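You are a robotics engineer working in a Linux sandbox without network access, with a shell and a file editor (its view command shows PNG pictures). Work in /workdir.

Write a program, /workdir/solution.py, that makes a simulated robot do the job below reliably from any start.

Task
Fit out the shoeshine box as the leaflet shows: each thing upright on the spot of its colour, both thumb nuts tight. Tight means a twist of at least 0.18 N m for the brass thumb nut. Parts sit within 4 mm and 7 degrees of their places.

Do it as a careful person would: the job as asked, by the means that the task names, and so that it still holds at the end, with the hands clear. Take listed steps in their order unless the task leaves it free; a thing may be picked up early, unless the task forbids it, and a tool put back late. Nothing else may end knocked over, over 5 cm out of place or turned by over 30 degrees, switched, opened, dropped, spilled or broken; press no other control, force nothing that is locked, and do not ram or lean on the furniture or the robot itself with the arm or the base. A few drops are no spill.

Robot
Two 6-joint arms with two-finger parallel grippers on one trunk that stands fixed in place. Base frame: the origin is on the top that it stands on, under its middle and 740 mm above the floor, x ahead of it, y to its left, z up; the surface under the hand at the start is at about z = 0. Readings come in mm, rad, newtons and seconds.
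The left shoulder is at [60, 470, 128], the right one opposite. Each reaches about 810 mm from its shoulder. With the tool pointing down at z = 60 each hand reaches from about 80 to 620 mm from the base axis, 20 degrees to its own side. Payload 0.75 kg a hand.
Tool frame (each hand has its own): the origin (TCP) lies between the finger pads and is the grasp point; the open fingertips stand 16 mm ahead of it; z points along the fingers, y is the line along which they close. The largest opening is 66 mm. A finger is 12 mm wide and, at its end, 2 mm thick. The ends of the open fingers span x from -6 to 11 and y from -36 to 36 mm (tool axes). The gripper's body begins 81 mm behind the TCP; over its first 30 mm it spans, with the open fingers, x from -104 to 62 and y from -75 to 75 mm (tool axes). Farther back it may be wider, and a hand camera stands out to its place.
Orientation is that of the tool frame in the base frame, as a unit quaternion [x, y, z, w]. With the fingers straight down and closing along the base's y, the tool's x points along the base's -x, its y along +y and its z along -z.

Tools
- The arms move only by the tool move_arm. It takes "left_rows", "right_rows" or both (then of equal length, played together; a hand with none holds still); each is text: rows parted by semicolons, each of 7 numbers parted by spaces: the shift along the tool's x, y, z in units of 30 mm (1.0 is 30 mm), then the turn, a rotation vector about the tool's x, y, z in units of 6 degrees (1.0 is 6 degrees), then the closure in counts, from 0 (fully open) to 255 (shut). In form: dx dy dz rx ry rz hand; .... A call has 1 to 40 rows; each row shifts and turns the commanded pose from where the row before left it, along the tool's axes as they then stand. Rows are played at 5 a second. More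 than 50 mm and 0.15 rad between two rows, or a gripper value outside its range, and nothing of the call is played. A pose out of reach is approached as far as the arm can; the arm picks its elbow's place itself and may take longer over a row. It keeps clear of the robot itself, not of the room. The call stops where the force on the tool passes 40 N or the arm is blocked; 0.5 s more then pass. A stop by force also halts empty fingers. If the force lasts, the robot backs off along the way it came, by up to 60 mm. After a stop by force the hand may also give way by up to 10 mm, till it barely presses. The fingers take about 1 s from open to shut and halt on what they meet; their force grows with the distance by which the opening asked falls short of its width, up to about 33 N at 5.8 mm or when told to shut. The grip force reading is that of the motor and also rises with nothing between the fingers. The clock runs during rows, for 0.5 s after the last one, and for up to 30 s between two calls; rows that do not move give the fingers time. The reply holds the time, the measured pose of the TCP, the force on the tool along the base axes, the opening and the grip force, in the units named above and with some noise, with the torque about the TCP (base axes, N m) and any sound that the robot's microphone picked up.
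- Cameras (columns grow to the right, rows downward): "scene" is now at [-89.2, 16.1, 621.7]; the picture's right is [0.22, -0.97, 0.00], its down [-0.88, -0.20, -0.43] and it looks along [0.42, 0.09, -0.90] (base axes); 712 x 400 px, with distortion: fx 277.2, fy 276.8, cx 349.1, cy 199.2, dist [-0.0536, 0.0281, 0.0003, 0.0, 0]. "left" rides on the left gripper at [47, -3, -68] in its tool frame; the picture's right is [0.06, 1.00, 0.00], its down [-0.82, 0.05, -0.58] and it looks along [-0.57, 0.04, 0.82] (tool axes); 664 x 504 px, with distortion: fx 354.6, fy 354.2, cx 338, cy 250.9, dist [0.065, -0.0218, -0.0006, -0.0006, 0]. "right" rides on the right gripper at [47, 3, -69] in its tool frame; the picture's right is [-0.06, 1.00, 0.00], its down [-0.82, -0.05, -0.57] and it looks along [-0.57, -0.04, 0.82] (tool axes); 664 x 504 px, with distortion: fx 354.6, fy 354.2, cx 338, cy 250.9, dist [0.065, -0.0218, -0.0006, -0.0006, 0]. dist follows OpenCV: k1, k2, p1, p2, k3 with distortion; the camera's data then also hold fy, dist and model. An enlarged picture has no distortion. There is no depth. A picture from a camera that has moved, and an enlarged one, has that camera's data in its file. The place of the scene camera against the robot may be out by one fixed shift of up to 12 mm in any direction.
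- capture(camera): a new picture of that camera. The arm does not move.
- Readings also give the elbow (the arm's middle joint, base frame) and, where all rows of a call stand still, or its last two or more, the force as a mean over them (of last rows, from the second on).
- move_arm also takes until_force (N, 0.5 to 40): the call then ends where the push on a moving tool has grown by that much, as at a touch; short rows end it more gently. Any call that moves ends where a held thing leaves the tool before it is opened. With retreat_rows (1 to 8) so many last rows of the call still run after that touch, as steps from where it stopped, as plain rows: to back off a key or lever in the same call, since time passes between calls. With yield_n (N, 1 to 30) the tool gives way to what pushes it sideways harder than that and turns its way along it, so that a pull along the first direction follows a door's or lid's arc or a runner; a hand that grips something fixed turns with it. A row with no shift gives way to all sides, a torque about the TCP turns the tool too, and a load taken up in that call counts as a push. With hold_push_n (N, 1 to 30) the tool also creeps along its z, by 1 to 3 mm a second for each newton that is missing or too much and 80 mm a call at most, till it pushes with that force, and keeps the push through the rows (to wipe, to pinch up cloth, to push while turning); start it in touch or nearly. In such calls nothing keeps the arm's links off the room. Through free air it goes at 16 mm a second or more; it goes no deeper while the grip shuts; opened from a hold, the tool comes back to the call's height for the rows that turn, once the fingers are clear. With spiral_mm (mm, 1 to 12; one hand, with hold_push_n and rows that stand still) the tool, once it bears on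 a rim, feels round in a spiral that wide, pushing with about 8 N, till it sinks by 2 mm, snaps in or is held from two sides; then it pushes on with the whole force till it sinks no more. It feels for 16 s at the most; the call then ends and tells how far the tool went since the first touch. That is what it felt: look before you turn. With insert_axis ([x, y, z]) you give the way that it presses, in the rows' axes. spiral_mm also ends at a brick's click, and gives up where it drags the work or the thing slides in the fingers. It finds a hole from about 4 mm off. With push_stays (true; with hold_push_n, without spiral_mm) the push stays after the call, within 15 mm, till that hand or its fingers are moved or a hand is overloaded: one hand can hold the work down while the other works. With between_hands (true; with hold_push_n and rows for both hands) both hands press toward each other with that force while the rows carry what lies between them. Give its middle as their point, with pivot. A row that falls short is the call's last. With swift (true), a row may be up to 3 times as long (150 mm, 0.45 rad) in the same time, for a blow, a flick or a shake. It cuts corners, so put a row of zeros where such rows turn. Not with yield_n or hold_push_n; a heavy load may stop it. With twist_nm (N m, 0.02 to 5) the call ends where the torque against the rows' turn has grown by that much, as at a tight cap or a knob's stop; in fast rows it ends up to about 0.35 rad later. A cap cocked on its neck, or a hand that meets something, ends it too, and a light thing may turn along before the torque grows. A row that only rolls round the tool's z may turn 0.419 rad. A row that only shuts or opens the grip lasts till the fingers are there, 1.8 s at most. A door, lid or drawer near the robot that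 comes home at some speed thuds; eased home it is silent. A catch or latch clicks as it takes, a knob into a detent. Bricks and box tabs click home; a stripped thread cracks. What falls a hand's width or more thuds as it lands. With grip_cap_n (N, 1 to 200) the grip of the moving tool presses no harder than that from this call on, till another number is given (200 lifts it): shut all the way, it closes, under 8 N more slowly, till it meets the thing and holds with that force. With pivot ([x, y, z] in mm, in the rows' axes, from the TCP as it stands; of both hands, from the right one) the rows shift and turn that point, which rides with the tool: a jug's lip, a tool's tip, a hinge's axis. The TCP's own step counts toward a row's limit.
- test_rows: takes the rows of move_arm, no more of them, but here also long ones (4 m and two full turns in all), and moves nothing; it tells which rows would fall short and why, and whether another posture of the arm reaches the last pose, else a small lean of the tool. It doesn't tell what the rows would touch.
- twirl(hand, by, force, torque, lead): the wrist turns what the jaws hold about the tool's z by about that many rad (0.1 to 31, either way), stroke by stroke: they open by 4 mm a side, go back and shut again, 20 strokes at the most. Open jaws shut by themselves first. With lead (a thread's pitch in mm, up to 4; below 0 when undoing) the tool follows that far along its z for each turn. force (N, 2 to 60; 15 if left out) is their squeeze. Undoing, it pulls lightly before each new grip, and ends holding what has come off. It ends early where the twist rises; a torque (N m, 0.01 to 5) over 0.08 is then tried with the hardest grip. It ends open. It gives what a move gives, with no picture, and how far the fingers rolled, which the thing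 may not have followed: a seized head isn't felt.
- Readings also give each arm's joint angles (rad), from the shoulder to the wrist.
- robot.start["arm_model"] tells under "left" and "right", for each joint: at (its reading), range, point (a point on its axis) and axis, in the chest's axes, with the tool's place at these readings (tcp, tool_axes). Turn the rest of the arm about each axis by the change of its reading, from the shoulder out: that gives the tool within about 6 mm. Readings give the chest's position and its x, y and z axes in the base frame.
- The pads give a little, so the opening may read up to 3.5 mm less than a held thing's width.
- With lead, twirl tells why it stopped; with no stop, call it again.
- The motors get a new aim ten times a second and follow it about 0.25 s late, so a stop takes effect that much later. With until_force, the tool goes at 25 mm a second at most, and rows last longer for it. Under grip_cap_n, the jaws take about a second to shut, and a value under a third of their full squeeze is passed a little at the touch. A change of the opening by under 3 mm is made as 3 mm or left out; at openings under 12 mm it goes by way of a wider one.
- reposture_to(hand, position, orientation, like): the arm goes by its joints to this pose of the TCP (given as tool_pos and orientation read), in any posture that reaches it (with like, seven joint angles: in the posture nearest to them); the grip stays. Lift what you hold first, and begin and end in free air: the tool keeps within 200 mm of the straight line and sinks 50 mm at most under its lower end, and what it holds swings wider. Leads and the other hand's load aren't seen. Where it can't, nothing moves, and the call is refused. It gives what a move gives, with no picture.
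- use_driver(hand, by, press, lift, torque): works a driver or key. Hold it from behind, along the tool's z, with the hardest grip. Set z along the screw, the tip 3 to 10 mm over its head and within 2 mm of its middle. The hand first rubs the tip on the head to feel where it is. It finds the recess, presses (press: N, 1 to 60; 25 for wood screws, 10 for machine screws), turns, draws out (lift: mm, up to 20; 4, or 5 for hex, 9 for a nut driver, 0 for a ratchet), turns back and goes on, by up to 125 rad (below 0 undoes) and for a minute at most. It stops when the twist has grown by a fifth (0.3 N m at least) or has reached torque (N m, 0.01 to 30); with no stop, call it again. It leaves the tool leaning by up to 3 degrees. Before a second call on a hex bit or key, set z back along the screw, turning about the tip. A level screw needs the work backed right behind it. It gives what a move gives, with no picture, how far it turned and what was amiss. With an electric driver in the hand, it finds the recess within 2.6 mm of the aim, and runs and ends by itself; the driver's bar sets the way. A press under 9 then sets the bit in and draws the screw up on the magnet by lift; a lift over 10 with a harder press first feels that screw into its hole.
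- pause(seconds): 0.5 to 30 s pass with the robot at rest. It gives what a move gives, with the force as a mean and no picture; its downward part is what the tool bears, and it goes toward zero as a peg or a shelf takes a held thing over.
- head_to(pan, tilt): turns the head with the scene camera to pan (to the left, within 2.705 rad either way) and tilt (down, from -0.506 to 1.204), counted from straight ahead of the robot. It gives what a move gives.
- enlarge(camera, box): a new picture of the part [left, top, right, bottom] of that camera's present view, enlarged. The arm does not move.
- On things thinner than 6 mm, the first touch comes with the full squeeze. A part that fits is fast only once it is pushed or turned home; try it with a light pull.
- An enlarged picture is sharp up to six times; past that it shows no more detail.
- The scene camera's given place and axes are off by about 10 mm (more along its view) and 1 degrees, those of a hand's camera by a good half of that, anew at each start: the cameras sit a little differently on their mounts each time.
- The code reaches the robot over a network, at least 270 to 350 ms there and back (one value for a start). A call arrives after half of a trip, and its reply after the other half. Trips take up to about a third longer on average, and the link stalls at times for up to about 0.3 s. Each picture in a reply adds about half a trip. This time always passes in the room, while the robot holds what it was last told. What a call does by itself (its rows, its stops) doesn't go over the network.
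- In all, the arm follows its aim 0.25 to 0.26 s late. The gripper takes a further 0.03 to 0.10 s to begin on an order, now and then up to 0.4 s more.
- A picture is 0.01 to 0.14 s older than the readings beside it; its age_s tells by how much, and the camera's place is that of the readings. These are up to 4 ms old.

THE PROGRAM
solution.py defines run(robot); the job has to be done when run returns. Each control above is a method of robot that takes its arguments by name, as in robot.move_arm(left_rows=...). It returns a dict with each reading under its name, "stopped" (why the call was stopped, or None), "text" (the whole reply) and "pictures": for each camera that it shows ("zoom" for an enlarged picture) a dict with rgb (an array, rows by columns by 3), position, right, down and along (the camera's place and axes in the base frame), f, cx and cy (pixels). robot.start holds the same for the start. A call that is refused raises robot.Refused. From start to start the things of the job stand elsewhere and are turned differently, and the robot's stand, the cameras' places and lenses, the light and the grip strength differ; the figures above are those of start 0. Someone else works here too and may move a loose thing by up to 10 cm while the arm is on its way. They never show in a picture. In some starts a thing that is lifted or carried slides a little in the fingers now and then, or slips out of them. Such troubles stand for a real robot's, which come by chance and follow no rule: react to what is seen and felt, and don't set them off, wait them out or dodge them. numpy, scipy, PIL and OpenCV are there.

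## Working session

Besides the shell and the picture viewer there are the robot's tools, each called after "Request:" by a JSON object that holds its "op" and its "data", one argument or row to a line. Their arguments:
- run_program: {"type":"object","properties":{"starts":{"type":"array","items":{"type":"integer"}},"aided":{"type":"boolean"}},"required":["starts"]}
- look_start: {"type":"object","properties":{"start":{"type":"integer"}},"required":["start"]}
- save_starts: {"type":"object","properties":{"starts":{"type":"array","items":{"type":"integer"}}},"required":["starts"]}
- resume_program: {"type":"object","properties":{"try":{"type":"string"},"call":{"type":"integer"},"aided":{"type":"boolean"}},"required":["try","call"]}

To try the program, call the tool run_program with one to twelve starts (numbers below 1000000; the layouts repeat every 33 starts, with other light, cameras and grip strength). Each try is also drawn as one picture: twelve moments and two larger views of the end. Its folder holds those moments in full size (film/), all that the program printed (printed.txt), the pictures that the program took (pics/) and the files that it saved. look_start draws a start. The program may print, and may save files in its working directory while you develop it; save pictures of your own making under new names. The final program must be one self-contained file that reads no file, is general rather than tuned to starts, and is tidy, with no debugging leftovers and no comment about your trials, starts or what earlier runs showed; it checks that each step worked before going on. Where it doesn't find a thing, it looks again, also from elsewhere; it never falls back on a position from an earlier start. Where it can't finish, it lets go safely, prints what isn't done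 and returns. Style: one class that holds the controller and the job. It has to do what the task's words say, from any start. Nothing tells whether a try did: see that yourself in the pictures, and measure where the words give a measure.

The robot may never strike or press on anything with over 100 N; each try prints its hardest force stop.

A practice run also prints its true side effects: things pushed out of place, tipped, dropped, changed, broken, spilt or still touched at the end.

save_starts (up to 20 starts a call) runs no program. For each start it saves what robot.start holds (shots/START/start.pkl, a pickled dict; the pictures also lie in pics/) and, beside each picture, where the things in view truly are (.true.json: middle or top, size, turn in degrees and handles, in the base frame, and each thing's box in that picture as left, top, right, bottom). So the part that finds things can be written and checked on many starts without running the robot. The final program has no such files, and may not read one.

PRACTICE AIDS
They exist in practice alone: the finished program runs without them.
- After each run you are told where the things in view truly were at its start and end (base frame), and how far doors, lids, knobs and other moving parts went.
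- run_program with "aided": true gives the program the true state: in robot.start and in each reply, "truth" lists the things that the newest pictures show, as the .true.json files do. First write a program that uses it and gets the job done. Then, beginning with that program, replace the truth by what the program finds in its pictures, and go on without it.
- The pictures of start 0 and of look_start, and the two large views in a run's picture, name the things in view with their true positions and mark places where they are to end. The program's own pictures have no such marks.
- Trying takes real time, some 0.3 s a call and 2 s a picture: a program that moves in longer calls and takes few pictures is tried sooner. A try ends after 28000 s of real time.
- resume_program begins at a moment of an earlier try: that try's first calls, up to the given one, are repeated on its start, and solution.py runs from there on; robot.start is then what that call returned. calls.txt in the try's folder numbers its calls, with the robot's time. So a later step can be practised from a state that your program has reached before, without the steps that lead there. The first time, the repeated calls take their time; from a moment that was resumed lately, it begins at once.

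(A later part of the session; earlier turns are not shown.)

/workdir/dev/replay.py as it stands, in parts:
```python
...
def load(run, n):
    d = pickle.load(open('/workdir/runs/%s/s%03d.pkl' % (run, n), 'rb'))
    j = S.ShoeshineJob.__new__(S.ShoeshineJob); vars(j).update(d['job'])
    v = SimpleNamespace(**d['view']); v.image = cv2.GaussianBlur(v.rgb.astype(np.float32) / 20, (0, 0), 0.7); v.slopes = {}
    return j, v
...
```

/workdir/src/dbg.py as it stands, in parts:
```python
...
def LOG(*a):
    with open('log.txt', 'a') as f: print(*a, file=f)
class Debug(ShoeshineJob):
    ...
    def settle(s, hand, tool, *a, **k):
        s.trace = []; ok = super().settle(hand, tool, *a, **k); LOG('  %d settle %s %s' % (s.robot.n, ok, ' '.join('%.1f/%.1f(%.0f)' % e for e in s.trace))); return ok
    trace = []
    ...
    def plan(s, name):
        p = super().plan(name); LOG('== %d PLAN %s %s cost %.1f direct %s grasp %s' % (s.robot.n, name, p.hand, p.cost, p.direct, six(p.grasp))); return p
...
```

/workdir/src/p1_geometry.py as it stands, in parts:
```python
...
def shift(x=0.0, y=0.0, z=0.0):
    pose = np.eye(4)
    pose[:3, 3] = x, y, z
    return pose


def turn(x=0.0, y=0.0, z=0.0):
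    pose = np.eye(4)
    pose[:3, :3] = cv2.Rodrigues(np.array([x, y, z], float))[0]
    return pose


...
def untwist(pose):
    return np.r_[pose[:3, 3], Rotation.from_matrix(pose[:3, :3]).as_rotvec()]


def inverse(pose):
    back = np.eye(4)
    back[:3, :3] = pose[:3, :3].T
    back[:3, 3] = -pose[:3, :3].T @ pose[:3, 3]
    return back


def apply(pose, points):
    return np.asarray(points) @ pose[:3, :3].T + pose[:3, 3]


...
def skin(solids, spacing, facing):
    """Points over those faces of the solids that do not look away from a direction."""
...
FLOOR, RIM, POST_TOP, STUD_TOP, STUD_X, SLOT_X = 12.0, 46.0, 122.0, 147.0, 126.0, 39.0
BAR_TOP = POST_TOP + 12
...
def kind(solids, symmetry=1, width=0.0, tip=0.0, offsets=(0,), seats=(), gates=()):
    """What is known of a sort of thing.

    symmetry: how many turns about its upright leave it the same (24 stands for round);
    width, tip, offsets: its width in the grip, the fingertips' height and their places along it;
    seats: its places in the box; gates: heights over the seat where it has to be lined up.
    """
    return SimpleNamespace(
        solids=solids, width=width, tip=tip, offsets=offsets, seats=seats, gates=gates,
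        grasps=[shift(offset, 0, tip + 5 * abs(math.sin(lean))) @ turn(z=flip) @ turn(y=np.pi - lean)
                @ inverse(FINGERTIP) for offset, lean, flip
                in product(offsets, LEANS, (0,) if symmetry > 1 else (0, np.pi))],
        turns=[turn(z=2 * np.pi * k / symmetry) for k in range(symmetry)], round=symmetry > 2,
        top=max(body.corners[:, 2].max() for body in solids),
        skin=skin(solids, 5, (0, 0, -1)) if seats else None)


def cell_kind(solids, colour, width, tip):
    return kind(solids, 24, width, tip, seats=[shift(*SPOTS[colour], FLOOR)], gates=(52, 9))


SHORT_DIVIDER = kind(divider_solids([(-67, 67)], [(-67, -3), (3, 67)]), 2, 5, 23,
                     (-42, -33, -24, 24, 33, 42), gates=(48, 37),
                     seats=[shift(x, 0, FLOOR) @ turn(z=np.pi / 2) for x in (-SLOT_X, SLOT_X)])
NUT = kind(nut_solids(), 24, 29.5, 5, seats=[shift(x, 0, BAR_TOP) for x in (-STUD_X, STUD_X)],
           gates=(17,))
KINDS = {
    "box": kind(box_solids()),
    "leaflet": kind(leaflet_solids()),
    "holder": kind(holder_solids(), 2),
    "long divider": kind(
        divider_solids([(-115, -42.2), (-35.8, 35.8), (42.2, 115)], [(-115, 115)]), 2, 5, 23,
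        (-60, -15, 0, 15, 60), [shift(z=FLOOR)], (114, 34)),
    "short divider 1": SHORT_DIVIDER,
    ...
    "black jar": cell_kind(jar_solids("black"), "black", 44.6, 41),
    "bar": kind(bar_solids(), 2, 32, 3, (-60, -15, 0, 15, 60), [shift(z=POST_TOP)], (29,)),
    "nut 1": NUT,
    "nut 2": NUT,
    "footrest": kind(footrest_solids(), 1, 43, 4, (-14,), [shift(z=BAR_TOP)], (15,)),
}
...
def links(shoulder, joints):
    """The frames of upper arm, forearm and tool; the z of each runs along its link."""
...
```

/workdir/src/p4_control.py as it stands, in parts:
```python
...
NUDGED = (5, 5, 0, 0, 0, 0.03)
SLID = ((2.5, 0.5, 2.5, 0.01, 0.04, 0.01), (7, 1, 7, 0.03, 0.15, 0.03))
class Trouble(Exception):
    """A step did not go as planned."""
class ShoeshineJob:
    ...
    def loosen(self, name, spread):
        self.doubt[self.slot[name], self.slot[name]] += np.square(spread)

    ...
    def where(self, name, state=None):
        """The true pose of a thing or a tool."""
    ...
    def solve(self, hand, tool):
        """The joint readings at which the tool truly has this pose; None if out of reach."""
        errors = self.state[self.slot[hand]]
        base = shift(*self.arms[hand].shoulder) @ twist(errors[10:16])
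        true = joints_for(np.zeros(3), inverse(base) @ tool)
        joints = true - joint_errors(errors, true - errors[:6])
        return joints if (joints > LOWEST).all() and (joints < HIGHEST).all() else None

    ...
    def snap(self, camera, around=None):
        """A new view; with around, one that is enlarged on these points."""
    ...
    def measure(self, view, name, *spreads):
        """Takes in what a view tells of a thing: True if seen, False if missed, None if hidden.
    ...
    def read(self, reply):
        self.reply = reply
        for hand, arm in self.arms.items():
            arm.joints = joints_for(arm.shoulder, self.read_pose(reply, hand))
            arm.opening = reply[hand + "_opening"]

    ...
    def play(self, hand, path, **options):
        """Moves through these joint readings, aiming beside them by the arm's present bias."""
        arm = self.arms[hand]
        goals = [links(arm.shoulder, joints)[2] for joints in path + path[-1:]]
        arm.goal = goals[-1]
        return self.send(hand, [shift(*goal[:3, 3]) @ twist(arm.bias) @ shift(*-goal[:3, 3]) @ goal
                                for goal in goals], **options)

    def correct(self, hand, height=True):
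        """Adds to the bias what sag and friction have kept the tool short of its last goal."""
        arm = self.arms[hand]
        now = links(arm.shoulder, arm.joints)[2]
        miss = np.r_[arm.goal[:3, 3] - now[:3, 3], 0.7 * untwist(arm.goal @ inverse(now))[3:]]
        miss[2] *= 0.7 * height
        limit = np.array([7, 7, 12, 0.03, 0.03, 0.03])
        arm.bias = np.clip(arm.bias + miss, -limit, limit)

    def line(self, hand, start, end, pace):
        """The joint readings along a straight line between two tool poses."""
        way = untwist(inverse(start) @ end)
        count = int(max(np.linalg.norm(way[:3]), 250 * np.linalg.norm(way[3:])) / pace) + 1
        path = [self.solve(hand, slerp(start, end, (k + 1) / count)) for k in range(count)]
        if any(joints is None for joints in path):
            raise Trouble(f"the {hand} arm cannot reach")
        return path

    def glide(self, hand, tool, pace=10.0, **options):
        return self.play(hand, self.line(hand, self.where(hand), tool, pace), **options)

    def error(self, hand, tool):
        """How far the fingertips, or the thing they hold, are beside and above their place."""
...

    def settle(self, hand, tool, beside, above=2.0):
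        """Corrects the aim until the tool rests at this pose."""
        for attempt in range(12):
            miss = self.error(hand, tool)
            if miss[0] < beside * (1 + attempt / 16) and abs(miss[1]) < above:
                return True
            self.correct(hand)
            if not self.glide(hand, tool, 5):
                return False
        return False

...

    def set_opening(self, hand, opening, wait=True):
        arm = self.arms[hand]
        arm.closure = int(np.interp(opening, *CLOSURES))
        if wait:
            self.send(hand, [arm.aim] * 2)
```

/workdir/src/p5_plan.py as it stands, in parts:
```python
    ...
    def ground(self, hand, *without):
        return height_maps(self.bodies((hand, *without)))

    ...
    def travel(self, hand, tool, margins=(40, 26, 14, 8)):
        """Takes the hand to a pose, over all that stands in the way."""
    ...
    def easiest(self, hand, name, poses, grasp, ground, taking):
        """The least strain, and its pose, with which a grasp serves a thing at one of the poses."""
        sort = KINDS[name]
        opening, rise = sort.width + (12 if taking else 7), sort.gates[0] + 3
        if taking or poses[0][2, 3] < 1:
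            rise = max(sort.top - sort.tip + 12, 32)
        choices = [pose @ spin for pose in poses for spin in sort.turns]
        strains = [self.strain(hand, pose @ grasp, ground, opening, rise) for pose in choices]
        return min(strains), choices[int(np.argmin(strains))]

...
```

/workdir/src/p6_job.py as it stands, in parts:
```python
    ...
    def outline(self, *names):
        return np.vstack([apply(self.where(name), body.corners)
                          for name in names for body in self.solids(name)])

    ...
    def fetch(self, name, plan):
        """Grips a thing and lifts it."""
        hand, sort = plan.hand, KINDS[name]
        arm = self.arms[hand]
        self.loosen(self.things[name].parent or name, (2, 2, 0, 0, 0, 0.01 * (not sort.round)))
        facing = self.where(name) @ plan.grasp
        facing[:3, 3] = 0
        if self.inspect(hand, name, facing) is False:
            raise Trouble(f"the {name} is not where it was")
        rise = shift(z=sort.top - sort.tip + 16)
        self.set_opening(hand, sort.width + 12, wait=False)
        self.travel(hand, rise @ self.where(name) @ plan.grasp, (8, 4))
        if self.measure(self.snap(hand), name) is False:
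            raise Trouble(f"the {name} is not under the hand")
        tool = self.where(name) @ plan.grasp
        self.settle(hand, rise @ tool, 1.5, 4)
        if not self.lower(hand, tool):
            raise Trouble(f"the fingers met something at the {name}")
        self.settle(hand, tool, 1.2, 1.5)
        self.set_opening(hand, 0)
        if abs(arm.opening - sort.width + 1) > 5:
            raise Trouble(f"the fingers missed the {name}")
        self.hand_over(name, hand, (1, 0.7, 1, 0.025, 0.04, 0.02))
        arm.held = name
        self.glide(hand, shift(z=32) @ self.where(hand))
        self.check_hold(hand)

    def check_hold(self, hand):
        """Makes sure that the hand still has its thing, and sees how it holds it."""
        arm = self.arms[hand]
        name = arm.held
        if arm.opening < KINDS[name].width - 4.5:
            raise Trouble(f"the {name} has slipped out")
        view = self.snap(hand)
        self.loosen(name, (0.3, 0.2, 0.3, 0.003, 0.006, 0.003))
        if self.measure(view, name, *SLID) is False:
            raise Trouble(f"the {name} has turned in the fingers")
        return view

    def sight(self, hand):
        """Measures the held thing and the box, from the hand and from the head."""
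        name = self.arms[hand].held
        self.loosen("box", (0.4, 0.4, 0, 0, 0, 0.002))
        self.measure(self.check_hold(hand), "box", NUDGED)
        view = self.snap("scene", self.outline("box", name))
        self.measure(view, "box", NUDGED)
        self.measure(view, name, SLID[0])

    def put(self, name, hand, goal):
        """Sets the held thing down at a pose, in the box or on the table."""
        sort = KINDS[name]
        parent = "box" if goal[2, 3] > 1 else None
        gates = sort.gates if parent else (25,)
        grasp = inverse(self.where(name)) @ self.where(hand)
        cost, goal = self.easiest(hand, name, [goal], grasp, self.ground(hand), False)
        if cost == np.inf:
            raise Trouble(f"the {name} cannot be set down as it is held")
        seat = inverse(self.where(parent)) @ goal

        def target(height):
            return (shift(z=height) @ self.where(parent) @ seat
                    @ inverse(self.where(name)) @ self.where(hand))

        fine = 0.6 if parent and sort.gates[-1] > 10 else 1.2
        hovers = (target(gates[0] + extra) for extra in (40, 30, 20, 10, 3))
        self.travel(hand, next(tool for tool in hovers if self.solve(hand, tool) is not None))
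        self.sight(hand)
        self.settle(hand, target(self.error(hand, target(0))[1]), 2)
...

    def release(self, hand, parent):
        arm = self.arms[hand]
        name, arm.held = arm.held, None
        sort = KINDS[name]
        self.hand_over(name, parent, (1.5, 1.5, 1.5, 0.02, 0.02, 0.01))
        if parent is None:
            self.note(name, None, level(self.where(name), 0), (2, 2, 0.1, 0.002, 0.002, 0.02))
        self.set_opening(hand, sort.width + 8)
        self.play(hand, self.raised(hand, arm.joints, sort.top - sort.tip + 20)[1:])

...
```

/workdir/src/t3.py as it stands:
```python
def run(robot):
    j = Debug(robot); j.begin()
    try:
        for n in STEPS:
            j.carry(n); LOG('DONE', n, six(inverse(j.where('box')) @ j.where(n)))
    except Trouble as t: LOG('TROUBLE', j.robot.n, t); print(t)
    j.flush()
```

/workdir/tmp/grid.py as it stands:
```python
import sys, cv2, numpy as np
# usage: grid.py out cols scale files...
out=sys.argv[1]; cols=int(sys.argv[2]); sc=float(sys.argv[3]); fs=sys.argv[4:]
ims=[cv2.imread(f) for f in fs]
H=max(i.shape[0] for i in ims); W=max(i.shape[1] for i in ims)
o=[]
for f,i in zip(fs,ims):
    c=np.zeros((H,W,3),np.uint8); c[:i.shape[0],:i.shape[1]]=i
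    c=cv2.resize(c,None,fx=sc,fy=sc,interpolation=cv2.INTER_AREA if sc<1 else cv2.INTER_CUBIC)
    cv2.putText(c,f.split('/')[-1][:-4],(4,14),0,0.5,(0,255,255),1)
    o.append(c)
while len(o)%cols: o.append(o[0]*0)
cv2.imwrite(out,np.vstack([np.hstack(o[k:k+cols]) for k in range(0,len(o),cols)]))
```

```bash
cd /workdir; cat > tmp/h.py <<'EOF'
import pickle, sys, numpy as np
for tag, rec in pickle.load(open(sys.argv[1] + '/h.pkl','rb')):
    if ' up' in tag: continue
    print(tag)
    for name, k in (('rad', 3), ('tan', 4), ('z', 5)): print('  ', name, ' '.join('%5.1f' % x for x in rec[:, k]))
    print('   rot', ' '.join('%.0f/%.0f/%.0f' % tuple(x) for x in rec[:, 6:9]))
    print('   f  ', ' '.join('%.0f/%.0f/%.0f' % tuple(x) for x in rec[:, 9:12]))
EOF
python tmp/h.py runs/018_start0
```

```text
left hop same elbow 0.95
   rad   0.6   0.5   0.5   0.7   0.7
   tan   1.0   1.1   1.0   0.9   0.9
   z   1.4   1.5   1.2   1.6   2.0
   rot 1/-2/4 1/-2/4 1/-2/4 1/-2/2 1/-2/2
   f   4/0/2 3/-1/2 3/1/2 4/1/2 3/-1/3
left hop tang elbow 0.95
   rad   0.7   0.8   1.1   0.4   0.6   1.0   0.5   0.7
   tan   0.6   0.2  -0.2  -0.3  -0.8  -1.0  -1.0  -0.7
   z   1.7   1.9   3.3   0.7   1.6   2.1   0.3   1.6
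   rot 1/-2/2 1/-2/2 2/-3/-0 2/1/-0 2/1/-2 2/-3/-2 3/-1/-2 1/-2/-2
   f   4/-0/3 3/-0/2 3/0/2 4/0/3 5/0/3 3/-0/3 4/-0/3 4/-0/2
left hop rad elbow 0.94
   rad   1.1   0.8   0.7   0.5   0.9   0.3   0.4   0.4
   tan  -0.8  -0.7  -0.6  -0.5  -0.5  -0.4  -0.4  -0.4
   z   2.8   2.7   3.2   3.5   4.5   3.4   3.2   3.3
   rot 3/-5/-2 3/-5/-2 3/-5/-2 3/-5/-2 2/-8/-3 2/-3/-2 2/-3/-2 3/-5/-3
   f   4/1/3 3/-0/4 3/1/2 3/1/2 2/-0/3 3/0/2 3/1/3 4/-1/3
left down 2 in 2 elbow 1.00
   rad   0.6   1.1   1.0   1.0   0.9   1.2   0.3   0.5
   tan  -0.2  -0.1  -0.3  -0.1  -0.2  -0.0  -0.1   0.0
   z   2.6   2.4   2.3   2.9   2.4   2.1   0.2   0.3
   rot 3/-5/-3 3/-5/-3 3/-5/-3 2/-3/-2 2/-3/-2 1/-2/-2 2/1/-2 2/1/-2
   f   3/0/2 3/0/2 2/-0/2 3/-0/2 3/0/3 4/-1/2 5/-0/2 5/-0/3
left down 4 in 1 elbow 1.01
   rad   0.7   0.9   0.9   1.1   1.0
   tan   0.0  -0.2  -0.2  -0.1  -0.1
   z   2.2   2.4   2.1   1.5   1.1
   rot 1/-2/-3 1/-2/-3 1/-2/-3 1/-2/-3 2/1/-3
   f   4/0/2 3/-1/3 4/0/2 4/0/2 4/1/3
left tang .25 elbow 0.94
   rad   0.4   0.4   0.4   0.3   0.3   0.5   0.5   0.4   0.4   0.4
   tan  -0.5  -0.7  -0.9  -1.1  -1.3  -1.5  -1.7  -1.9  -1.9  -2.2
   z   2.7   2.5   2.2   1.9   1.7   1.5   1.3   1.2   1.1   1.0
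   rot 1/-2/-0 1/-2/-0 2/-3/-0 1/-2/-0 1/-2/-0 1/-2/-0 1/-2/-0 1/-2/-0 2/1/-3 2/1/-3
   f   3/-1/2 3/-0/2 3/-0/2 2/0/3 3/0/2 0/-1/2 1/-1/1 2/-0/2 0/-0/-1 1/-1/0
left tang .25 roll elbow 0.94
   rad   0.3   0.2   0.1  -0.3  -0.2   0.6   0.6   0.3  -0.5   0.8
   tan  -1.6  -1.1  -0.9  -1.0  -0.1  -0.3   0.4   0.5   0.3   0.8
   z   0.9   0.7   0.6   0.6   0.8   0.4   0.4   0.3   0.4   0.0
   rot 4/0/-3 4/0/-3 3/-1/-5 2/1/-7 3/2/-0 1/-2/-3 4/-3/-5 4/0/-3 1/3/-0 4/-3/-3
   f   2/-0/1 1/0/1 -0/-1/1 -2/1/-1 -5/-0/-3 -1/-0/0 1/0/0 1/0/2 -4/0/-1 3/0/1
left rad .25 roll elbow 0.95
   rad   0.8   0.2   1.3   1.0   1.0   0.9   1.0   1.0   1.4   2.0
   tan   0.7   0.4   0.6   0.3   0.7   1.3   0.1   0.3   0.4   0.4
   z   0.0   0.1  -1.0  -1.0  -1.0  -2.1  -2.3  -2.2  -2.1  -2.1
   rot 4/-3/2 3/4/-3 3/-1/-0 2/1/-3 3/4/2 6/6/-3 -0/4/-5 1/7/-0 2/5/-3 3/4/-3
   f   0/-0/-1 -2/-0/-1 2/0/0 0/-0/1 1/-0/-1 1/0/-1 0/-0/-2 6/1/2 4/-0/1 6/-1/2
right hop same elbow 0.55
   rad   2.0   1.6   2.1   1.5   1.8
   tan  -1.2  -1.0  -1.0  -1.0  -1.1
   z  -5.4  -7.3  -5.5  -7.6  -6.1
   rot -1/14/-1 -1/18/-1 -1/13/-3 -2/19/-1 -3/15/-1
   f   8/1/3 9/-0/2 9/0/3 10/-1/4 9/-0/3
right hop tang elbow 0.55
   rad   1.9   1.6   2.1   1.9   1.8   1.9   1.6   1.9
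   tan  -1.4  -1.6  -1.7  -1.6  -1.8  -2.2  -2.0  -1.6
   z  -8.1  -8.2  -6.2  -8.9  -8.4  -5.5  -8.4  -6.5
   rot -2/16/-1 -2/19/-1 -3/15/-1 -2/19/-3 -2/19/-3 -1/16/-3 -2/19/-3 -1/16/-3
   f   10/-0/3 7/-1/2 9/0/3 11/-1/4 11/-0/2 9/-0/3 11/-1/3 9/-0/3
right hop rad elbow 0.52
   rad   1.6   1.7   2.1   1.6   1.8   1.4   1.9   2.0
   tan  -1.5  -1.6  -1.7  -1.3  -1.3  -1.3  -1.3  -1.2
   z  -6.0  -7.6  -5.4  -7.3  -7.4  -6.1  -7.8  -5.9
   rot -2/14/-3 -1/16/-3 -1/13/-3 -1/16/-3 -1/16/-3 -2/14/-3 -2/19/-1 -3/15/-1
   f   10/0/3 11/0/3 8/1/2 9/0/3 11/-1/3 10/-1/3 11/-0/2 9/-0/3
right down 2 in 2 elbow 0.61
   rad   2.1   2.0   1.9   2.3   1.5   1.6   1.8   2.2
   tan  -1.3  -1.4  -1.3  -1.2  -1.1  -1.2  -1.2  -1.2
   z  -6.9  -7.9  -9.1 -10.3 -11.8 -10.8 -10.8 -10.0
   rot -2/16/-1 -2/19/-3 -3/22/-1 -3/22/-1 -2/23/-1 -2/23/-1 -2/23/-1 -3/22/-1
   f   10/0/3 10/-1/2 12/-1/2 12/-0/3 12/0/3 12/1/2 10/-1/2 11/0/3
right down 4 in 1 elbow 0.63
   rad   2.2   2.2   2.1   1.8   2.1
   tan  -1.2  -1.1  -0.9  -1.0  -0.7
   z -10.4 -11.6 -11.6 -11.5 -11.1
   rot -0/22/-1 -2/23/-1 -1/25/-1 -2/23/-1 -2/23/-1
   f   12/-1/2 13/0/3 13/-0/2 13/0/3 12/0/2
right tang .25 elbow 0.53
   rad   1.9   1.9   1.8   1.8   1.6   1.6   1.5   1.6   1.5   1.7
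   tan  -1.3  -1.5  -1.8  -2.0  -2.2  -2.5  -2.5  -2.7  -2.4  -2.5
   z  -7.0  -6.9  -6.8  -6.7  -6.6  -6.5  -6.2  -5.9  -5.7  -5.8
   rot -2/16/-1 -2/16/-1 -2/16/-1 -2/16/-1 -2/16/-1 -2/16/-1 -2/16/-1 -1/13/-3 -1/13/-3 -1/13/-3
   f   9/1/2 9/0/3 8/1/3 8/0/3 8/0/2 6/-1/2 -2/1/-2 -2/-0/-2 8/1/2 7/-1/2
right tang .25 roll elbow 0.53
   rad   1.6   1.2   2.2   1.2   1.5   0.7   1.7   1.6   0.1   1.7
   tan  -2.6  -1.9  -1.2  -0.9  -0.8  -0.3  -0.3  -0.4   0.2   0.5
   z  -5.6  -5.4  -7.0  -7.1  -5.1  -3.2  -5.4  -5.7  -3.4  -5.5
   rot -3/13/-7 -3/15/-10 -1/12/-9 -1/16/-5 -1/12/-10 -2/14/-10 -4/11/-3 -4/11/-3 -1/16/-5 -1/12/-9
   f   5/0/0 -3/-0/-3 10/-0/3 4/0/1 7/0/2 -6/1/-4 10/0/3 5/-0/1 -6/1/-3 9/1/3
right rad .25 roll elbow 0.55
   rad   1.5   1.1   1.9   1.7   1.8   1.2   1.8   1.5   2.4   1.7
   tan   0.1   0.6   0.5   0.2   0.3   0.2  -0.3  -0.3  -0.4  -0.3
   z  -4.4  -5.8  -7.2  -7.1  -8.9  -8.6  -6.5  -6.2  -8.0  -6.8
   rot -4/11/-5 -2/16/-1 1/15/-7 -2/16/-1 -0/18/-7 -1/21/-3 -4/18/-7 -5/18/-6 -5/18/-6 -4/20/-6
   f   8/-0/2 8/1/2 10/-0/3 5/1/0 8/0/0 3/-0/-1 5/-0/1 2/1/-1 11/-0/3 4/1/0
```

```bash
cd /workdir; python - <<'EOF'
p='src/p4_control.py'; s=open(p).read()
old=s[s.index("    def correct(self, hand, height=True):"):s.index("    def line(self")]
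new='''    def correct(self, hand, gain=1.0, height=True):
        """Adds to the bias what sag and friction have kept the tool short of its last goal."""
        arm = self.arms[hand]
        now = links(arm.shoulder, arm.joints)[2]
        miss = np.r_[arm.goal[:3, 3] - now[:3, 3], 0.8 * untwist(arm.goal @ inverse(now))[3:]]
        miss[2] *= 0.8 * height
        limit = np.array([7, 7, 14, 0.035, 0.035, 0.035])
        arm.bias = np.clip(arm.bias + gain * miss, -limit, limit)

'''
s=s.replace(old,new)
old=s[s.index("    def settle(self"):s.index("    def set_opening")]
new='''    def align(self, hand, tool, beside):
        """Comes down onto a pose, better aimed each time, until the tool rests there.

        Friction repeats itself only if every joint arrives from the same side each time.
        """
        down = self.line(hand, shift(z=12) @ tool, tool, 4)
        top = self.solve(hand, shift(z=12) @ tool)
        if top is None:
            raise Trouble(f"the {hand} arm cannot reach")
        aside = top + np.where(top < down[-1] - 1e-3, -1, 1) * (0.009, 0, 0, 0.012, 0, 0.012)
        for attempt in range(8):
            self.correct(hand, 1 if attempt < 2 else 0.7)
            way = self.line(hand, self.where(hand), shift(z=12) @ tool, 10)[:-1]
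            if not self.play(hand, way + [aside, aside, top, top] + down):
                return False
            miss = self.error(hand, tool)
            if miss[0] < beside * (1 + attempt / 8) and abs(miss[1]) < 3:
                return True
        return False

    def lower(self, hand, tool, steer=0.5, slack=0.8, push=20):
        """Goes straight down to a pose in short moves; False if something holds the tool up."""
        height = asked = self.error(hand, tool)[1]
        stalled = 0
        while height > slack:
            force = self.reply[hand + "_contact_force"][2]
            if force > push or stalled > (8 if force > 9 else 16):
                return False
            self.correct(hand, steer, height=False)
            step = max(1.5, min(0.6 * height, 5 if stalled else 12)) + (height - asked > 1.5)
            start, asked = shift(z=asked) @ tool, asked - step
            if not self.play(hand, self.line(hand, start, shift(z=asked) @ tool, 4)):
                return False
            sunk, height = height - self.error(hand, tool)[1], self.error(hand, tool)[1]
            stalled = stalled + step - sunk if sunk < 0.3 * step else 0
        return True

'''
s=s.replace(old,new)
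open(p,'w').write(s)

p='src/p1_geometry.py'; s=open(p).read()
s=s.replace("seats: its places in the box; gates: heights over the seat where it has to be lined up.","seats: its places in the box; gates: heights over the seat where it may catch on the way in.")
s=s.replace("gates=(52, 9))","gates=(44,))")
s=s.replace("gates=(48, 37),","gates=(44, 34, 28, 22),")
s=s.replace("           gates=(17,))","           gates=(13,))")
s=s.replace("[shift(z=FLOOR)], (114, 34)),","[shift(z=FLOOR)], (30,)),")
s=s.replace("[shift(z=POST_TOP)], (29,)),","[shift(z=POST_TOP)], (25,)),")
s=s.replace("[shift(z=BAR_TOP)], (15,)),","[shift(z=BAR_TOP)], (11,)),")
open(p,'w').write(s)

p='src/p5_plan.py'; s=open(p).read()
s=s.replace("sort.gates[0] + 3","sort.gates[0] + 20")
s=s.replace("rise = max(sort.top - sort.tip + 12, 32)","rise = max(sort.top - sort.tip + 24, 36)")
open(p,'w').write(s)

p='src/p6_job.py'; s=open(p).read()
s=s.replace('''        rise = shift(z=sort.top - sort.tip + 16)
        self.set_opening(hand, sort.width + 12, wait=False)
        self.travel(hand, rise @ self.where(name) @ plan.grasp, (8, 4))
''','''        rise = sort.top - sort.tip + 8
        self.set_opening(hand, sort.width + 12, wait=False)
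        self.travel(hand, shift(z=rise + 14) @ self.where(name) @ plan.grasp, (14, 8, 4))
''')
s=s.replace("        self.settle(hand, rise @ tool, 1.5, 4)\n","        self.align(hand, shift(z=rise) @ tool, 1.2)\n")
s=s.replace("        self.settle(hand, tool, 1.2, 1.5)\n","")
old=s[s.index("    def check_hold"):s.index("    def release")]
new='''    def check_hold(self, hand):
        """Makes sure that the hand still has its thing, and sees how it holds it."""
        arm = self.arms[hand]
        name = arm.held
        if arm.opening < KINDS[name].width - 4.5:
            raise Trouble(f"the {name} has slipped out")
        view = self.snap(hand)
        self.loosen(name, (0.3, 0.2, 0.3, 0.003, 0.006, 0.003))
        if self.measure(view, name, *SLID) is False:
            self.loosen(name, SLID[1])
            if not self.measure(self.snap("scene", self.outline(name)), name, SLID[1]):
                raise Trouble(f"the {name} has turned in the fingers")
            view = self.snap(hand)
            self.measure(view, name)
        return view

    def sight(self, hand):
        """Measures the held thing and the box, from the hand and from the head."""
        name = self.arms[hand].held
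        self.loosen("box", (0.4, 0.4, 0, 0, 0, 0.002))
        self.measure(self.check_hold(hand), "box", NUDGED)
        view = self.snap("scene", self.outline("box", name))
        self.measure(view, "box", NUDGED)
        self.measure(view, name, SLID[0])

    def put(self, name, hand, goal):
        """Sets the held thing down at a pose, in the box or on the table."""
        sort = KINDS[name]
        parent = "box" if goal[2, 3] > 1 else None
        gate = sort.gates[0] if parent else 12
        grasp = inverse(self.where(name)) @ self.where(hand)
        cost, goal = self.easiest(hand, name, [goal], grasp, self.ground(hand), False)
        if cost == np.inf:
            raise Trouble(f"the {name} cannot be set down as it is held")
        seat = inverse(self.where(parent)) @ goal

        def target(height, yaw=0.0):
            return (shift(z=height) @ self.where(parent) @ seat @ turn(z=yaw)
                    @ inverse(self.where(name)) @ self.where(hand))

        def height():
            under = sort.skin[sort.skin[:, 2] < 0.1]
            return apply(inverse(self.where(parent) @ seat) @ self.where(name), under)[:, 2].max()

        swing = 0.45 * (name == "long divider")
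        hovers = (target(gate + extra, swing) for extra in (35, 28, 20))
        self.travel(hand, next(tool for tool in hovers if self.solve(hand, tool) is not None))
        self.sight(hand)
        if swing:
            self.align(hand, target(gate + 18, 0.25), 0.8)
            self.glide(hand, target(gate + 14), 5)
            self.sight(hand)
        if parent is None or sort.round and sort is not NUT:
            self.align(hand, target(gate + 6), 1.5)
            self.lower(hand, target(8), slack=2)
            self.check_hold(hand)
            self.lower(hand, target(0), slack=0.3)
            return
        for _ in range(5):
            self.align(hand, target(gate + 5), 0.45)
            free = self.reply[hand + "_contact_force"][2]
            for gate in sort.gates:
                self.lower(hand, target(gate - 6), 0, 1.5, free + 6)
                if sort is NUT:
                    return
                self.check_hold(hand)
                LOG('  gate', gate, 'height %.1f' % height())
                if height() > gate - 2.5:
                    break
            else:
                if not self.lower(hand, target(0), 0, 0.3) and height() > 2.5:
                    raise Trouble(f"the {name} does not go home")
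                return
            gate = sort.gates[0]
            self.glide(hand, shift(z=gate + 14 - height()) @ self.where(hand), 5)
            self.sight(hand)
        raise Trouble(f"the {name} does not go in")

'''
s=s.replace(old,new)
open(p,'w').write(s)
p='src/dbg.py'; s=open(p).read()
s=s.replace("def settle(","def align(").replace("super().settle(","super().align(").replace("%d settle","%d align")
open(p,'w').write(s)
EOF
src/build.sh t3.py
```

```text
(no output)
```

Request:
{"op": "run_program", "data": {
  "starts": [0,21],
  "aided": true
}}

```text
start 0: the program ran to its end; ended at 252 s after 114 calls; force stops 0; side effects: shine short0 is still touched; picture: runs/019_start0/film.png
truly, at the start (base frame, mm): shoeshine box middle [297.0, 81.0, 74.0], turned -83.0 degrees; long divider middle [266.0, 369.0, 34.0], turned -100.0 degrees; short divider middle [197.0, 380.0, 34.0], turned -100.0 degrees; short divider middle [231.0, 374.0, 34.0], turned -100.0 degrees; blue cleaner bottle middle [386.0, -298.0, 48.0], turned 89.0 degrees; white whitener bottle middle [352.0, -358.0, 48.0], turned -14.0 degrees; yellow dauber brush middle [231.0, -120.0, 39.0], turned 125.0 degrees; black cream jar middle [139.0, -281.0, 28.0], turned -74.0 degrees; red cream jar middle [179.0, -206.0, 28.0], turned 151.0 degrees; green cream jar middle [271.0, -255.0, 28.0], turned 126.0 degrees; bridge bar middle [144.0, 42.0, 12.0], turned -90.0 degrees; green footrest middle [433.0, 331.0, 11.0], turned 42.0 degrees; brass thumb nut middle [255.0, -382.0, 8.0], turned -102.0 degrees; brass thumb nut middle [495.0, -344.0, 8.0], turned 14.0 degrees; leaflet middle [573.0, -40.0, 133.0], turned -91.0 degrees; wooden divider holder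 middle [231.0, 374.0, 13.0], turned -100.0 degrees
truly, at the end (base frame, mm): shoeshine box middle [297.0, 81.0, 74.0], turned -83.0 degrees; long divider middle [297.0, 80.0, 33.0], turned -83.0 degrees; short divider middle [303.0, 41.0, 55.0], turned 8.0 degrees; short divider middle [224.0, 377.0, 34.0], turned -100.0 degrees; blue cleaner bottle middle [386.0, -298.0, 48.0], turned 89.0 degrees; white whitener bottle middle [352.0, -358.0, 48.0], turned -14.0 degrees; yellow dauber brush middle [231.0, -120.0, 39.0], turned 125.0 degrees; black cream jar middle [139.0, -281.0, 28.0], turned -74.0 degrees; red cream jar middle [179.0, -206.0, 28.0], turned 151.0 degrees; green cream jar middle [271.0, -255.0, 28.0], turned 126.0 degrees; bridge bar middle [144.0, 42.0, 12.0], turned -90.0 degrees; green footrest middle [433.0, 331.0, 11.0], turned 42.0 degrees; brass thumb nut middle [255.0, -382.0, 8.0], turned -102.0 degrees; brass thumb nut middle [495.0, -344.0, 8.0], turned 14.0 degrees; leaflet middle [573.0, -40.0, 133.0], turned -91.0 degrees; wooden divider holder middle [224.0, 377.0, 13.0], turned -100.0 degrees
the short divider 1 does not go home

start 21: the program ran to its end; ended at 596 s after 289 calls; force stops 0; side effects: none; picture: runs/019_start21/film.png
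truly, at the start (base frame, mm): shoeshine box middle [323.0, 42.0, 74.0], turned -90.0 degrees; long divider middle [252.0, 341.0, 34.0], turned -100.0 degrees; short divider middle [183.0, 352.0, 34.0], turned -100.0 degrees; short divider middle [217.0, 346.0, 34.0], turned -100.0 degrees; blue cleaner bottle middle [481.0, -284.0, 48.0], turned 153.0 degrees; white whitener bottle middle [364.0, -334.0, 48.0], turned 134.0 degrees; yellow dauber brush middle [398.0, -144.0, 39.0], turned -45.0 degrees; black cream jar middle [215.0, -356.0, 28.0], turned 101.0 degrees; red cream jar middle [114.0, -96.0, 28.0], turned -167.0 degrees; green cream jar middle [299.0, -171.0, 28.0], turned -65.0 degrees; bridge bar middle [197.0, -44.0, 12.0], turned -93.0 degrees; green footrest middle [408.0, 255.0, 11.0], turned 177.0 degrees; brass thumb nut middle [194.0, -294.0, 8.0], turned 5.0 degrees; brass thumb nut middle [487.0, -350.0, 8.0], turned 132.0 degrees; leaflet middle [626.0, 36.0, 133.0], turned -88.0 degrees; wooden divider holder middle [217.0, 346.0, 13.0], turned -100.0 degrees
truly, at the end (base frame, mm): shoeshine box middle [323.0, 42.0, 74.0], turned -90.0 degrees; long divider middle [323.0, 42.0, 33.0], turned -90.0 degrees; short divider middle [323.0, 2.0, 33.0], turned 180.0 degrees; short divider middle [323.0, 80.0, 33.0], turned 0.0 degrees; blue cleaner bottle middle [360.0, 123.0, 59.0], turned -150.0 degrees; white whitener bottle middle [360.0, 43.0, 59.0], turned 180.0 degrees; yellow dauber brush middle [359.0, -37.0, 50.0], turned 30.0 degrees; black cream jar middle [215.0, -356.0, 28.0], turned 101.0 degrees; red cream jar middle [114.0, -96.0, 28.0], turned -167.0 degrees; green cream jar middle [257.0, -141.0, 28.0], turned -63.0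 degrees; bridge bar middle [197.0, -44.0, 12.0], turned -93.0 degrees; green footrest middle [408.0, 255.0, 11.0], turned 177.0 degrees; brass thumb nut middle [194.0, -294.0, 8.0], turned 5.0 degrees; brass thumb nut middle [487.0, -350.0, 8.0], turned 132.0 degrees; wooden divider holder middle [209.0, 350.0, 13.0], turned -99.0 degrees; leaflet middle [626.0, 36.0, 133.0], turned -88.0 degrees
the green jar is not under the hand
```

```bash
cd /workdir; cat > tmp/lg.sh <<'EOF'
#!/bin/bash
# brief log: lg.sh run [from-pattern]
sed -n "/${2:-PLAN}/,\$p" /workdir/runs/$1/log.txt | grep -v "sees box: True" | grep -vP "sees .*: True  (0\.[89]\d|1\.00) n\d+ s[012]\.\d[^/]*(//.*)?OFF -?[01]\.\d -?[01]\.\d -?[01]\.\d" | sed 's/ f \[.*//; s/  */ /g' | cut -c1-200
EOF
chmod +x tmp/lg.sh; tmp/lg.sh 019_start0; tmp/lg.sh 019_start21
```

```text
== 28 PLAN long divider left cost 0.3 direct True grasp [-11.4 0.0 38.8 | -0.0 180.0 0.0]
 30 left sees long divider: True 0.99 n113 s1.5 [1.0 -0.9 0.5 | 0.0 -0.1 0.2] OFF -2.2 -1.0 0.1 yaw 0.6
 32 left sees long divider: True 0.94 n121 s1.5 [-0.1 0.1 0.4 | 0.0 -0.0 0.0] OFF -2.2 -0.9 0.1 yaw 0.6
 34 align True 1.2/1.2(3) 0.3/-0.1(3)
 39 lower True 0.3/28.9(3) 0.5/17.0(3) 0.6/6.3(2) 1.0/2.4(2) 1.1/1.3(3) 0.7/0.2(2)
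 40 opening 0.0 -> 3.9 force 32.9
 42 left sees long divider: True 0.96 n182 s1.3 OFF -2.1 0.3 0.8 yaw -0.2
 in hand [-13.8 0.1 21.7 | -0.2 -0.5 -0.3] opening 3.9
 in hand [-13.9 0.1 22.0 | -0.3 -0.2 -0.1] opening 3.9
 48 align True 2.5/2.0(2) 0.4/-0.4(1)
 in hand [-14.2 0.0 22.3 | -0.5 0.1 -0.2] opening 3.9
 53 align True 1.2/2.2(2) 0.3/0.0(2)
 56 lower True 0.3/11.0(2) 0.8/4.0(1) 0.7/2.1(2) 0.7/0.6(3)
 in hand [-14.3 -0.0 22.4 | -0.5 0.2 -0.2] opening 3.9
 gate 30 height 24.4
 62 lower True 0.6/24.3(3) 0.9/13.0(2) 0.7/4.5(4) 0.7/2.0(3) 0.6/0.5(3) 0.4/-0.5(5)
 63 opening 13.0 -> 13.8 force 0.1
DONE long divider [0.5 0.2 11.2 | -0.1 -0.1 -0.0]
== 66 PLAN short divider 1 left cost 0.5 direct True grasp [36.6 -0.0 38.8 | 0.0 180.0 0.0]
 68 left sees short divider 1: True 1.00 n64 s2.9 [-0.8 -4.8 0.7 | -0.0 0.0 -0.3] OFF -2.0 -1.3 0.1 yaw 0.6
 70 left sees short divider 1: True 1.00 n47 s1.4 OFF -2.0 -1.3 0.1 yaw 0.6
 73 align True 1.3/0.7(2) 1.4/0.1(2) 0.4/-0.1(2)
 77 lower True 0.4/28.9(2) 0.3/16.6(2) 1.1/6.6(3) 0.3/2.8(2) 0.5/0.7(4)
 78 opening 0.0 -> 3.9 force 33.3
 in hand [33.6 0.1 23.0 | 0.1 0.8 -0.1] opening 3.9
 in hand [33.3 0.1 23.5 | 0.1 1.1 -0.3] opening 3.9
 92 align False 2.7/1.8(1) 1.0/1.6(1) 0.6/0.8(0) 0.8/0.0(-1) 1.1/3.1(2) 0.7/3.1(0) 1.0/2.1(2) 1.2/1.2(2)
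 95 lower True 1.2/12.2(2) 0.9/6.4(2) 0.7/3.7(1) 0.5/1.5(2)
 in hand [32.4 0.2 23.8 | 0.1 0.4 -0.3] opening 3.9
 gate 44 height 39.1
 100 lower True 0.8/10.9(2) 0.5/9.6(2) 0.8/3.2(4) 1.0/2.7(4) 1.2/0.6(6)
 101 left sees short divider 1: True 0.98 n66 s2.4 [-0.3 0.3 -0.5 | 0.4 0.3 -0.2] OFF 0.0 -0.6 -2.8 yaw 0.7
 in hand [32.6 0.1 24.3 | -0.2 0.2 -0.2] opening 3.9
 gate 34 height 28.4
 105 lower True 0.7/6.4(6) 1.0/3.8(2) 1.0/3.6(4) 1.2/1.9(4) 1.3/0.8(5)
 106 left sees short divider 1: True 0.99 n62 s2.7 [-0.5 0.1 -0.5 | -0.1 0.6 -0.2] OFF -0.2 -0.4 -5.0 yaw -0.2
 in hand [32.8 0.1 25.1 | -0.2 -0.4 -0.0] opening 3.9
 gate 28 height 22.7
 109 lower True 0.8/6.2(5) 1.1/6.0(2) 1.4/5.0(5) 2.1/0.9(4)
 110 left sees short divider 1: True 0.98 n83 s3.2 [-0.5 0.1 -0.5 | -0.2 0.8 -0.2] OFF -0.6 -0.3 -8.2 yaw -0.2
 in hand [33.0 0.0 25.9 | -0.0 -1.1 0.2] opening 3.9
 gate 22 height 17.0
 114 lower False 1.6/16.0(4) 2.1/13.8(4) 2.8/11.1(12) 3.2/10.2(20) 3.8/8.5(25)
TROUBLE 114 the short divider 1 does not go home
== 32 PLAN long divider left cost 0.3 direct True grasp [-11.4 0.0 38.8 | -0.0 180.0 0.0]
 36 left sees long divider: True 0.79 n165 s3.9 [0.3 -0.3 0.3 | -0.6 -0.1 0.0] OFF -0.8 -0.5 0.1 yaw 0.3
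 38 align True 1.2/0.7(3) 0.8/0.2(3)
 42 lower True 0.8/29.2(3) 0.6/17.8(2) 0.7/6.5(2) 1.0/3.0(2) 0.8/0.3(2)
 43 opening 0.0 -> 3.8 force 32.4
 in hand [-14.7 -0.1 23.4 | -0.2 0.7 0.0] opening 3.8
 in hand [-15.0 -0.0 23.7 | -0.1 0.8 -0.0] opening 3.8
 51 align True 2.4/-2.9(1) 0.6/-0.9(0)
 in hand [-14.7 0.0 23.1 | -0.1 0.3 -0.1] opening 3.8
 56 align True 2.1/8.1(2) 0.5/0.9(2)
 59 lower True 0.5/11.9(2) 1.8/6.6(3) 1.8/4.4(7) 2.0/0.4(5)
 60 left sees long divider: True 0.81 n235 s3.3 [-0.1 -0.3 0.1 | -0.5 -0.7 0.0] // 0.90 n228 s1.6 [1.2 -0.3 0.4 | -0.5 -2.6 -0.0] OFF -0.5 -0.3 -0.2 yaw 0.2
 in hand [-14.9 0.1 23.2 | 0.4 2.6 -0.1] opening 3.8
 gate 30 height 30.0
 in hand [-14.9 0.1 23.2 | 0.1 2.7 0.1] opening 3.8
 70 align True 4.4/8.2(0) 0.7/2.8(3) 1.2/1.6(3) 1.7/-1.0(2) 2.2/0.7(2) 0.5/-3.0(2) 0.5/-2.0(2)
 73 lower True 0.5/9.0(2) 0.8/4.6(3) 0.3/2.8(3) 0.3/1.3(4)
 in hand [-14.6 0.1 22.6 | 0.1 3.0 0.2] opening 3.8
 gate 30 height 26.9
 78 lower True 0.8/25.5(4) 0.6/16.1(4) 0.5/4.4(3) 0.7/2.1(6) 0.3/-0.4(6)
 79 opening 13.0 -> 13.8 force 0.0
DONE long divider [0.6 0.6 11.1 | 0.1 -0.1 0.0]
== 82 PLAN short divider 1 left cost 0.6 direct True grasp [31.0 -0.0 38.7 | 0.0 -167.4 0.0]
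 88 align True 1.7/1.4(2) 0.5/0.2(2)
 93 lower True 0.5/29.2(2) 0.6/17.4(2) 0.7/6.6(3) 0.8/2.7(3) 0.5/1.1(2) 0.8/0.2(2)
 94 opening 0.0 -> 3.8 force 32.5
 in hand [23.6 0.0 24.0 | -0.0 11.6 -0.2] opening 3.8
 in hand [23.4 -0.0 24.1 | -0.0 11.6 -0.2] opening 3.8
 100 scene sees short divider 1: None OFF -1.6 0.1 0.7 yaw 0.0
 105 align True 3.4/-1.8(0) 0.6/2.9(2) 0.8/3.4(2) 0.8/5.5(1) 0.5/1.6(3)
 108 lower True 0.5/12.6(3) 0.8/8.7(1) 1.6/3.2(1) 1.4/-0.7(1)
 in hand [23.3 0.0 24.3 | 0.0 11.8 -0.1] opening 3.8
 gate 44 height 37.1
 112 lower True 0.4/9.0(1) 0.8/8.5(1) 0.4/2.0(2) 1.1/-0.6(2)
 113 left sees short divider 1: True 0.93 n126 s0.8 OFF -2.3 -0.7 -0.2 yaw 0.0
 in hand [23.1 0.0 24.4 | 0.1 12.1 -0.1] opening 3.8
 gate 34 height 27.3
 116 lower True 1.1/4.8(2) 1.2/2.0(1) 1.0/1.7(1) 1.2/1.2(2)
 117 left sees short divider 1: True 0.91 n131 s0.5 OFF -2.1 0.1 -0.2 yaw 0.0
 in hand [23.0 0.0 24.6 | 0.1 12.3 -0.1] opening 3.8
 gate 28 height 23.1
 120 lower True 0.8/6.9(2) 1.0/6.5(2) 0.9/2.6(3) 0.9/0.7(3)
 121 left sees short divider 1: True 0.94 n115 s1.1 OFF -2.0 0.0 -0.4 yaw -0.1
 in hand [23.0 -0.0 24.7 | 0.3 12.4 -0.1] opening 3.8
 gate 22 height 16.8
 124 lower True 0.8/16.6(3) 1.1/11.0(3) 1.2/5.2(4) 1.1/0.1(4)
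 125 opening 13.0 -> 13.8 force 0.1
DONE short divider 1 [38.6 0.0 12.2 | 0.6 0.1 -89.9]
== 128 PLAN short divider 2 left cost 0.5 direct True grasp [36.6 0.0 38.8 | -0.0 180.0 0.0]
 135 align True 1.6/0.7(3) 0.7/0.3(2)
 139 lower True 0.7/29.3(2) 0.8/17.5(3) 0.5/6.9(3) 0.8/2.7(3) 1.1/0.5(2)
 140 opening 0.0 -> 3.8 force 32.8
 in hand [33.4 0.0 23.6 | 0.1 -0.2 -0.0] opening 3.8
 in hand [33.2 0.1 23.7 | 0.0 -0.2 -0.2] opening 3.8
 152 align True 1.1/4.3(1) 1.2/3.0(2) 1.5/2.9(2) 0.8/-0.1(2) 1.2/-0.0(1) 0.7/0.3(2)
 155 lower True 0.7/11.3(2) 1.2/4.5(2) 0.9/2.9(2) 0.7/1.1(2)
 in hand [33.4 0.1 23.6 | -0.1 0.0 -0.2] opening 3.8
 gate 44 height 39.2
 159 lower True 0.5/11.0(2) 1.0/4.7(2) 0.9/2.7(2) 0.9/1.0(3)
 in hand [33.4 0.1 23.7 | -0.1 0.1 -0.2] opening 3.8
 gate 34 height 29.2
 162 lower True 0.8/7.0(3) 0.4/3.6(3) 0.9/1.1(2)
 in hand [33.3 0.1 23.7 | -0.1 0.2 -0.2] opening 3.8
 gate 28 height 23.7
 165 lower True 0.7/7.3(2) 0.7/3.4(2) 0.7/1.1(2)
 in hand [33.2 0.1 23.8 | 0.0 0.4 -0.1] opening 3.8
 gate 22 height 17.0
 170 lower True 0.7/16.9(2) 0.5/8.0(2) 0.9/2.8(2) 0.9/0.8(4) 1.4/-0.4(3)
 171 opening 13.0 -> 13.8 force 0.0
DONE short divider 2 [-38.4 0.5 11.3 | 0.2 -0.1 90.0]
== 174 PLAN brush right cost 0.6 direct True grasp [1.8 3.1 67.8 | -90.0 155.9 0.0]
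 181 align True 4.0/4.5(3) 0.8/0.6(2)
 186 lower True 0.8/31.6(2) 0.8/21.1(3) 0.7/8.0(2) 0.6/2.9(2) 0.4/0.8(2) 0.7/-0.7(1)
 187 opening 0.0 -> 17.0 force 32.9
 in hand [0.4 0.3 49.5 | -0.8 0.1 60.0] opening 17.0
 in hand [0.4 0.4 49.4 | -0.8 0.2 60.0] opening 17.0
 194 align True 1.8/0.4(2) 0.9/-0.0(2)
 201 lower True 0.9/42.0(2) 1.0/28.2(2) 1.4/20.1(0) 1.4/7.4(1) 1.2/7.6(0) 1.5/5.2(-0) 1.9/2.3(3) 1.3/-0.8(0)
 in hand [0.4 0.5 49.4 | -0.8 0.2 60.0] opening 17.0
 207 lower True 1.4/6.7(0) 2.1/11.7(-1) 2.1/11.0(2) 1.4/4.3(2) 1.3/0.5(1) 1.8/-0.0(11)
 208 opening 26.0 -> 26.2 force 0.0
DONE brush [79.0 35.3 13.2 | 0.1 0.0 120.3]
== 211 PLAN white bottle right cost 0.7 direct True grasp [0.9 1.6 71.8 | 145.9 84.2 -25.0]
 216 right sees white bottle: True 0.93 n86 s3.9 [0.7 0.7 0.3 | -0.1 -0.1 -0.0] OFF -1.1 -0.2 -0.5
 218 align True 4.7/5.5(2) 1.1/1.0(3)
 224 lower True 1.1/49.8(3) 0.7/38.5(3) 0.2/25.2(1) 1.0/14.6(2) 2.0/6.3(3) 0.5/1.6(2) 0.9/0.6(2)
 225 opening 0.0 -> 38.7 force 33.5
 in hand [0.0 0.2 54.6 | -20.0 -11.6 -119.0] opening 38.7
 in hand [-0.2 -0.1 54.7 | -19.9 -11.6 -119.1] opening 38.7
 230 scene sees white bottle: True 0.79 n44 s2.1 [-0.1 0.1 0.2 | 0.1 0.0 -0.0] // 0.96 n45 s2.0 [1.5 0.4 4.1 | 0.5 -0.1 -0.0] OFF -1.6 -0.5 4.3
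 231 align True 1.4/2.0(-0)
 236 lower True 1.4/44.0(-0) 0.4/35.5(0) 0.5/26.2(0) 1.9/17.9(0) 1.3/9.9(1) 2.0/0.8(-1)
 237 right sees white bottle: True 0.82 n180 s4.6 [-1.4 0.1 -3.9 | 0.1 -0.0 0.0] // 0.84 n183 s1.9 [-1.1 0.5 -4.0 | 0.4 -0.3 -0.0] // 0.84 n185 s0.9 [-1.0 0.6 -4.0 | 0.5 -0.3 0.0] OFF -0.6 -1.2 -0.2
 in hand [-0.3 -0.1 54.6 | -20.8 -12.2 -118.9] opening 38.7
 242 lower True 2.9/4.6(-1) 3.0/6.9(-3) 1.6/7.5(-1) 1.5/2.9(1) 2.5/2.7(1) 2.3/-0.4(4)
 243 opening 48.0 -> 48.6 force 0.1
DONE white bottle [-2.0 37.5 12.0 | -0.1 0.8 -90.3]
== 246 PLAN blue bottle right cost 3.2 direct True grasp [3.2 3.2 72.0 | 151.7 62.8 -39.6]
 253 align True 4.6/4.3(3) 0.7/-1.2(3)
 259 lower True 0.7/47.6(3) 0.7/38.0(3) 1.7/24.0(2) 1.2/13.3(3) 0.7/4.3(3) 0.7/1.2(3) 0.8/-2.1(2)
 260 opening 0.0 -> 38.7 force 33.0
 in hand [-0.1 0.2 53.6 | -33.8 -14.1 -131.5] opening 38.7
 in hand [-0.2 0.1 53.6 | -33.9 -14.2 -131.5] opening 38.7
 265 scene sees blue bottle: True 0.69 n38 s1.3 // 0.97 n37 s1.7 [-0.4 0.2 3.0 | 0.2 -2.5 0.0] OFF 1.8 1.3 3.4
 269 align True 2.2/-21.3(-1) 2.0/-3.1(-0) 0.9/-4.4(-1) 0.6/-0.9(0)
 275 lower True 0.6/41.1(0) 1.5/27.1(0) 1.3/20.5(-1) 0.9/14.4(0) 1.0/9.4(-1) 1.8/7.7(2) 0.9/-0.4(1)
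 276 right sees blue bottle: True 0.51 n173 s3.4 [0.6 0.3 -0.2 | 0.1 2.4 -0.1] // 0.84 n171 s1.6 [0.7 0.5 -3.0 | 0.3 2.2 0.0] // 0.84 n173 s0.7 [0.7 0.5 -3.0 | 0.3 2.2 -0.2] OFF -0.6 -1.1 0.2
 in hand [-0.3 -0.2 53.5 | -34.5 -14.5 -131.4] opening 38.7
 281 lower True 5.0/4.2(1) 2.3/15.2(-3) 1.8/8.0(-1) 2.1/6.0(0) 2.1/1.1(2) 3.3/0.0(6)
 282 opening 48.0 -> 48.6 force 0.1
DONE blue bottle [-81.2 36.8 12.2 | -0.2 0.5 -60.0]
== 285 PLAN green jar right cost 0.7 direct True grasp [0.9 -1.6 58.8 | -145.9 84.2 25.0]
 287 right sees green jar: True 0.77 n80 s1.5 [-0.8 0.2 0.3 | 0.2 0.0 0.0] OFF -1.0 1.0 -0.2
 289 right sees green jar: False 0.00 n88 s0.0 OFF 41.0 -29.0 -0.2
TROUBLE 289 the green jar is not under the hand
```

```bash
cd /workdir; python tmp/grid.py tmp/g.png 3 0.6 runs/019_start0/v096_left.jpg runs/019_start0/v110_left.jpg runs/019_start0/v084_scene.jpg runs/019_start21/v230_scene.jpg runs/019_start21/v121_left.jpg runs/019_start21/v237_right.jpg 2>&1 | tail -1; ls runs/019_start0/v0[89]*
```

```text
runs/019_start0/v080_left.jpg
runs/019_start0/v083_left.jpg
runs/019_start0/v084_scene.jpg
runs/019_start0/v096_left.jpg
```

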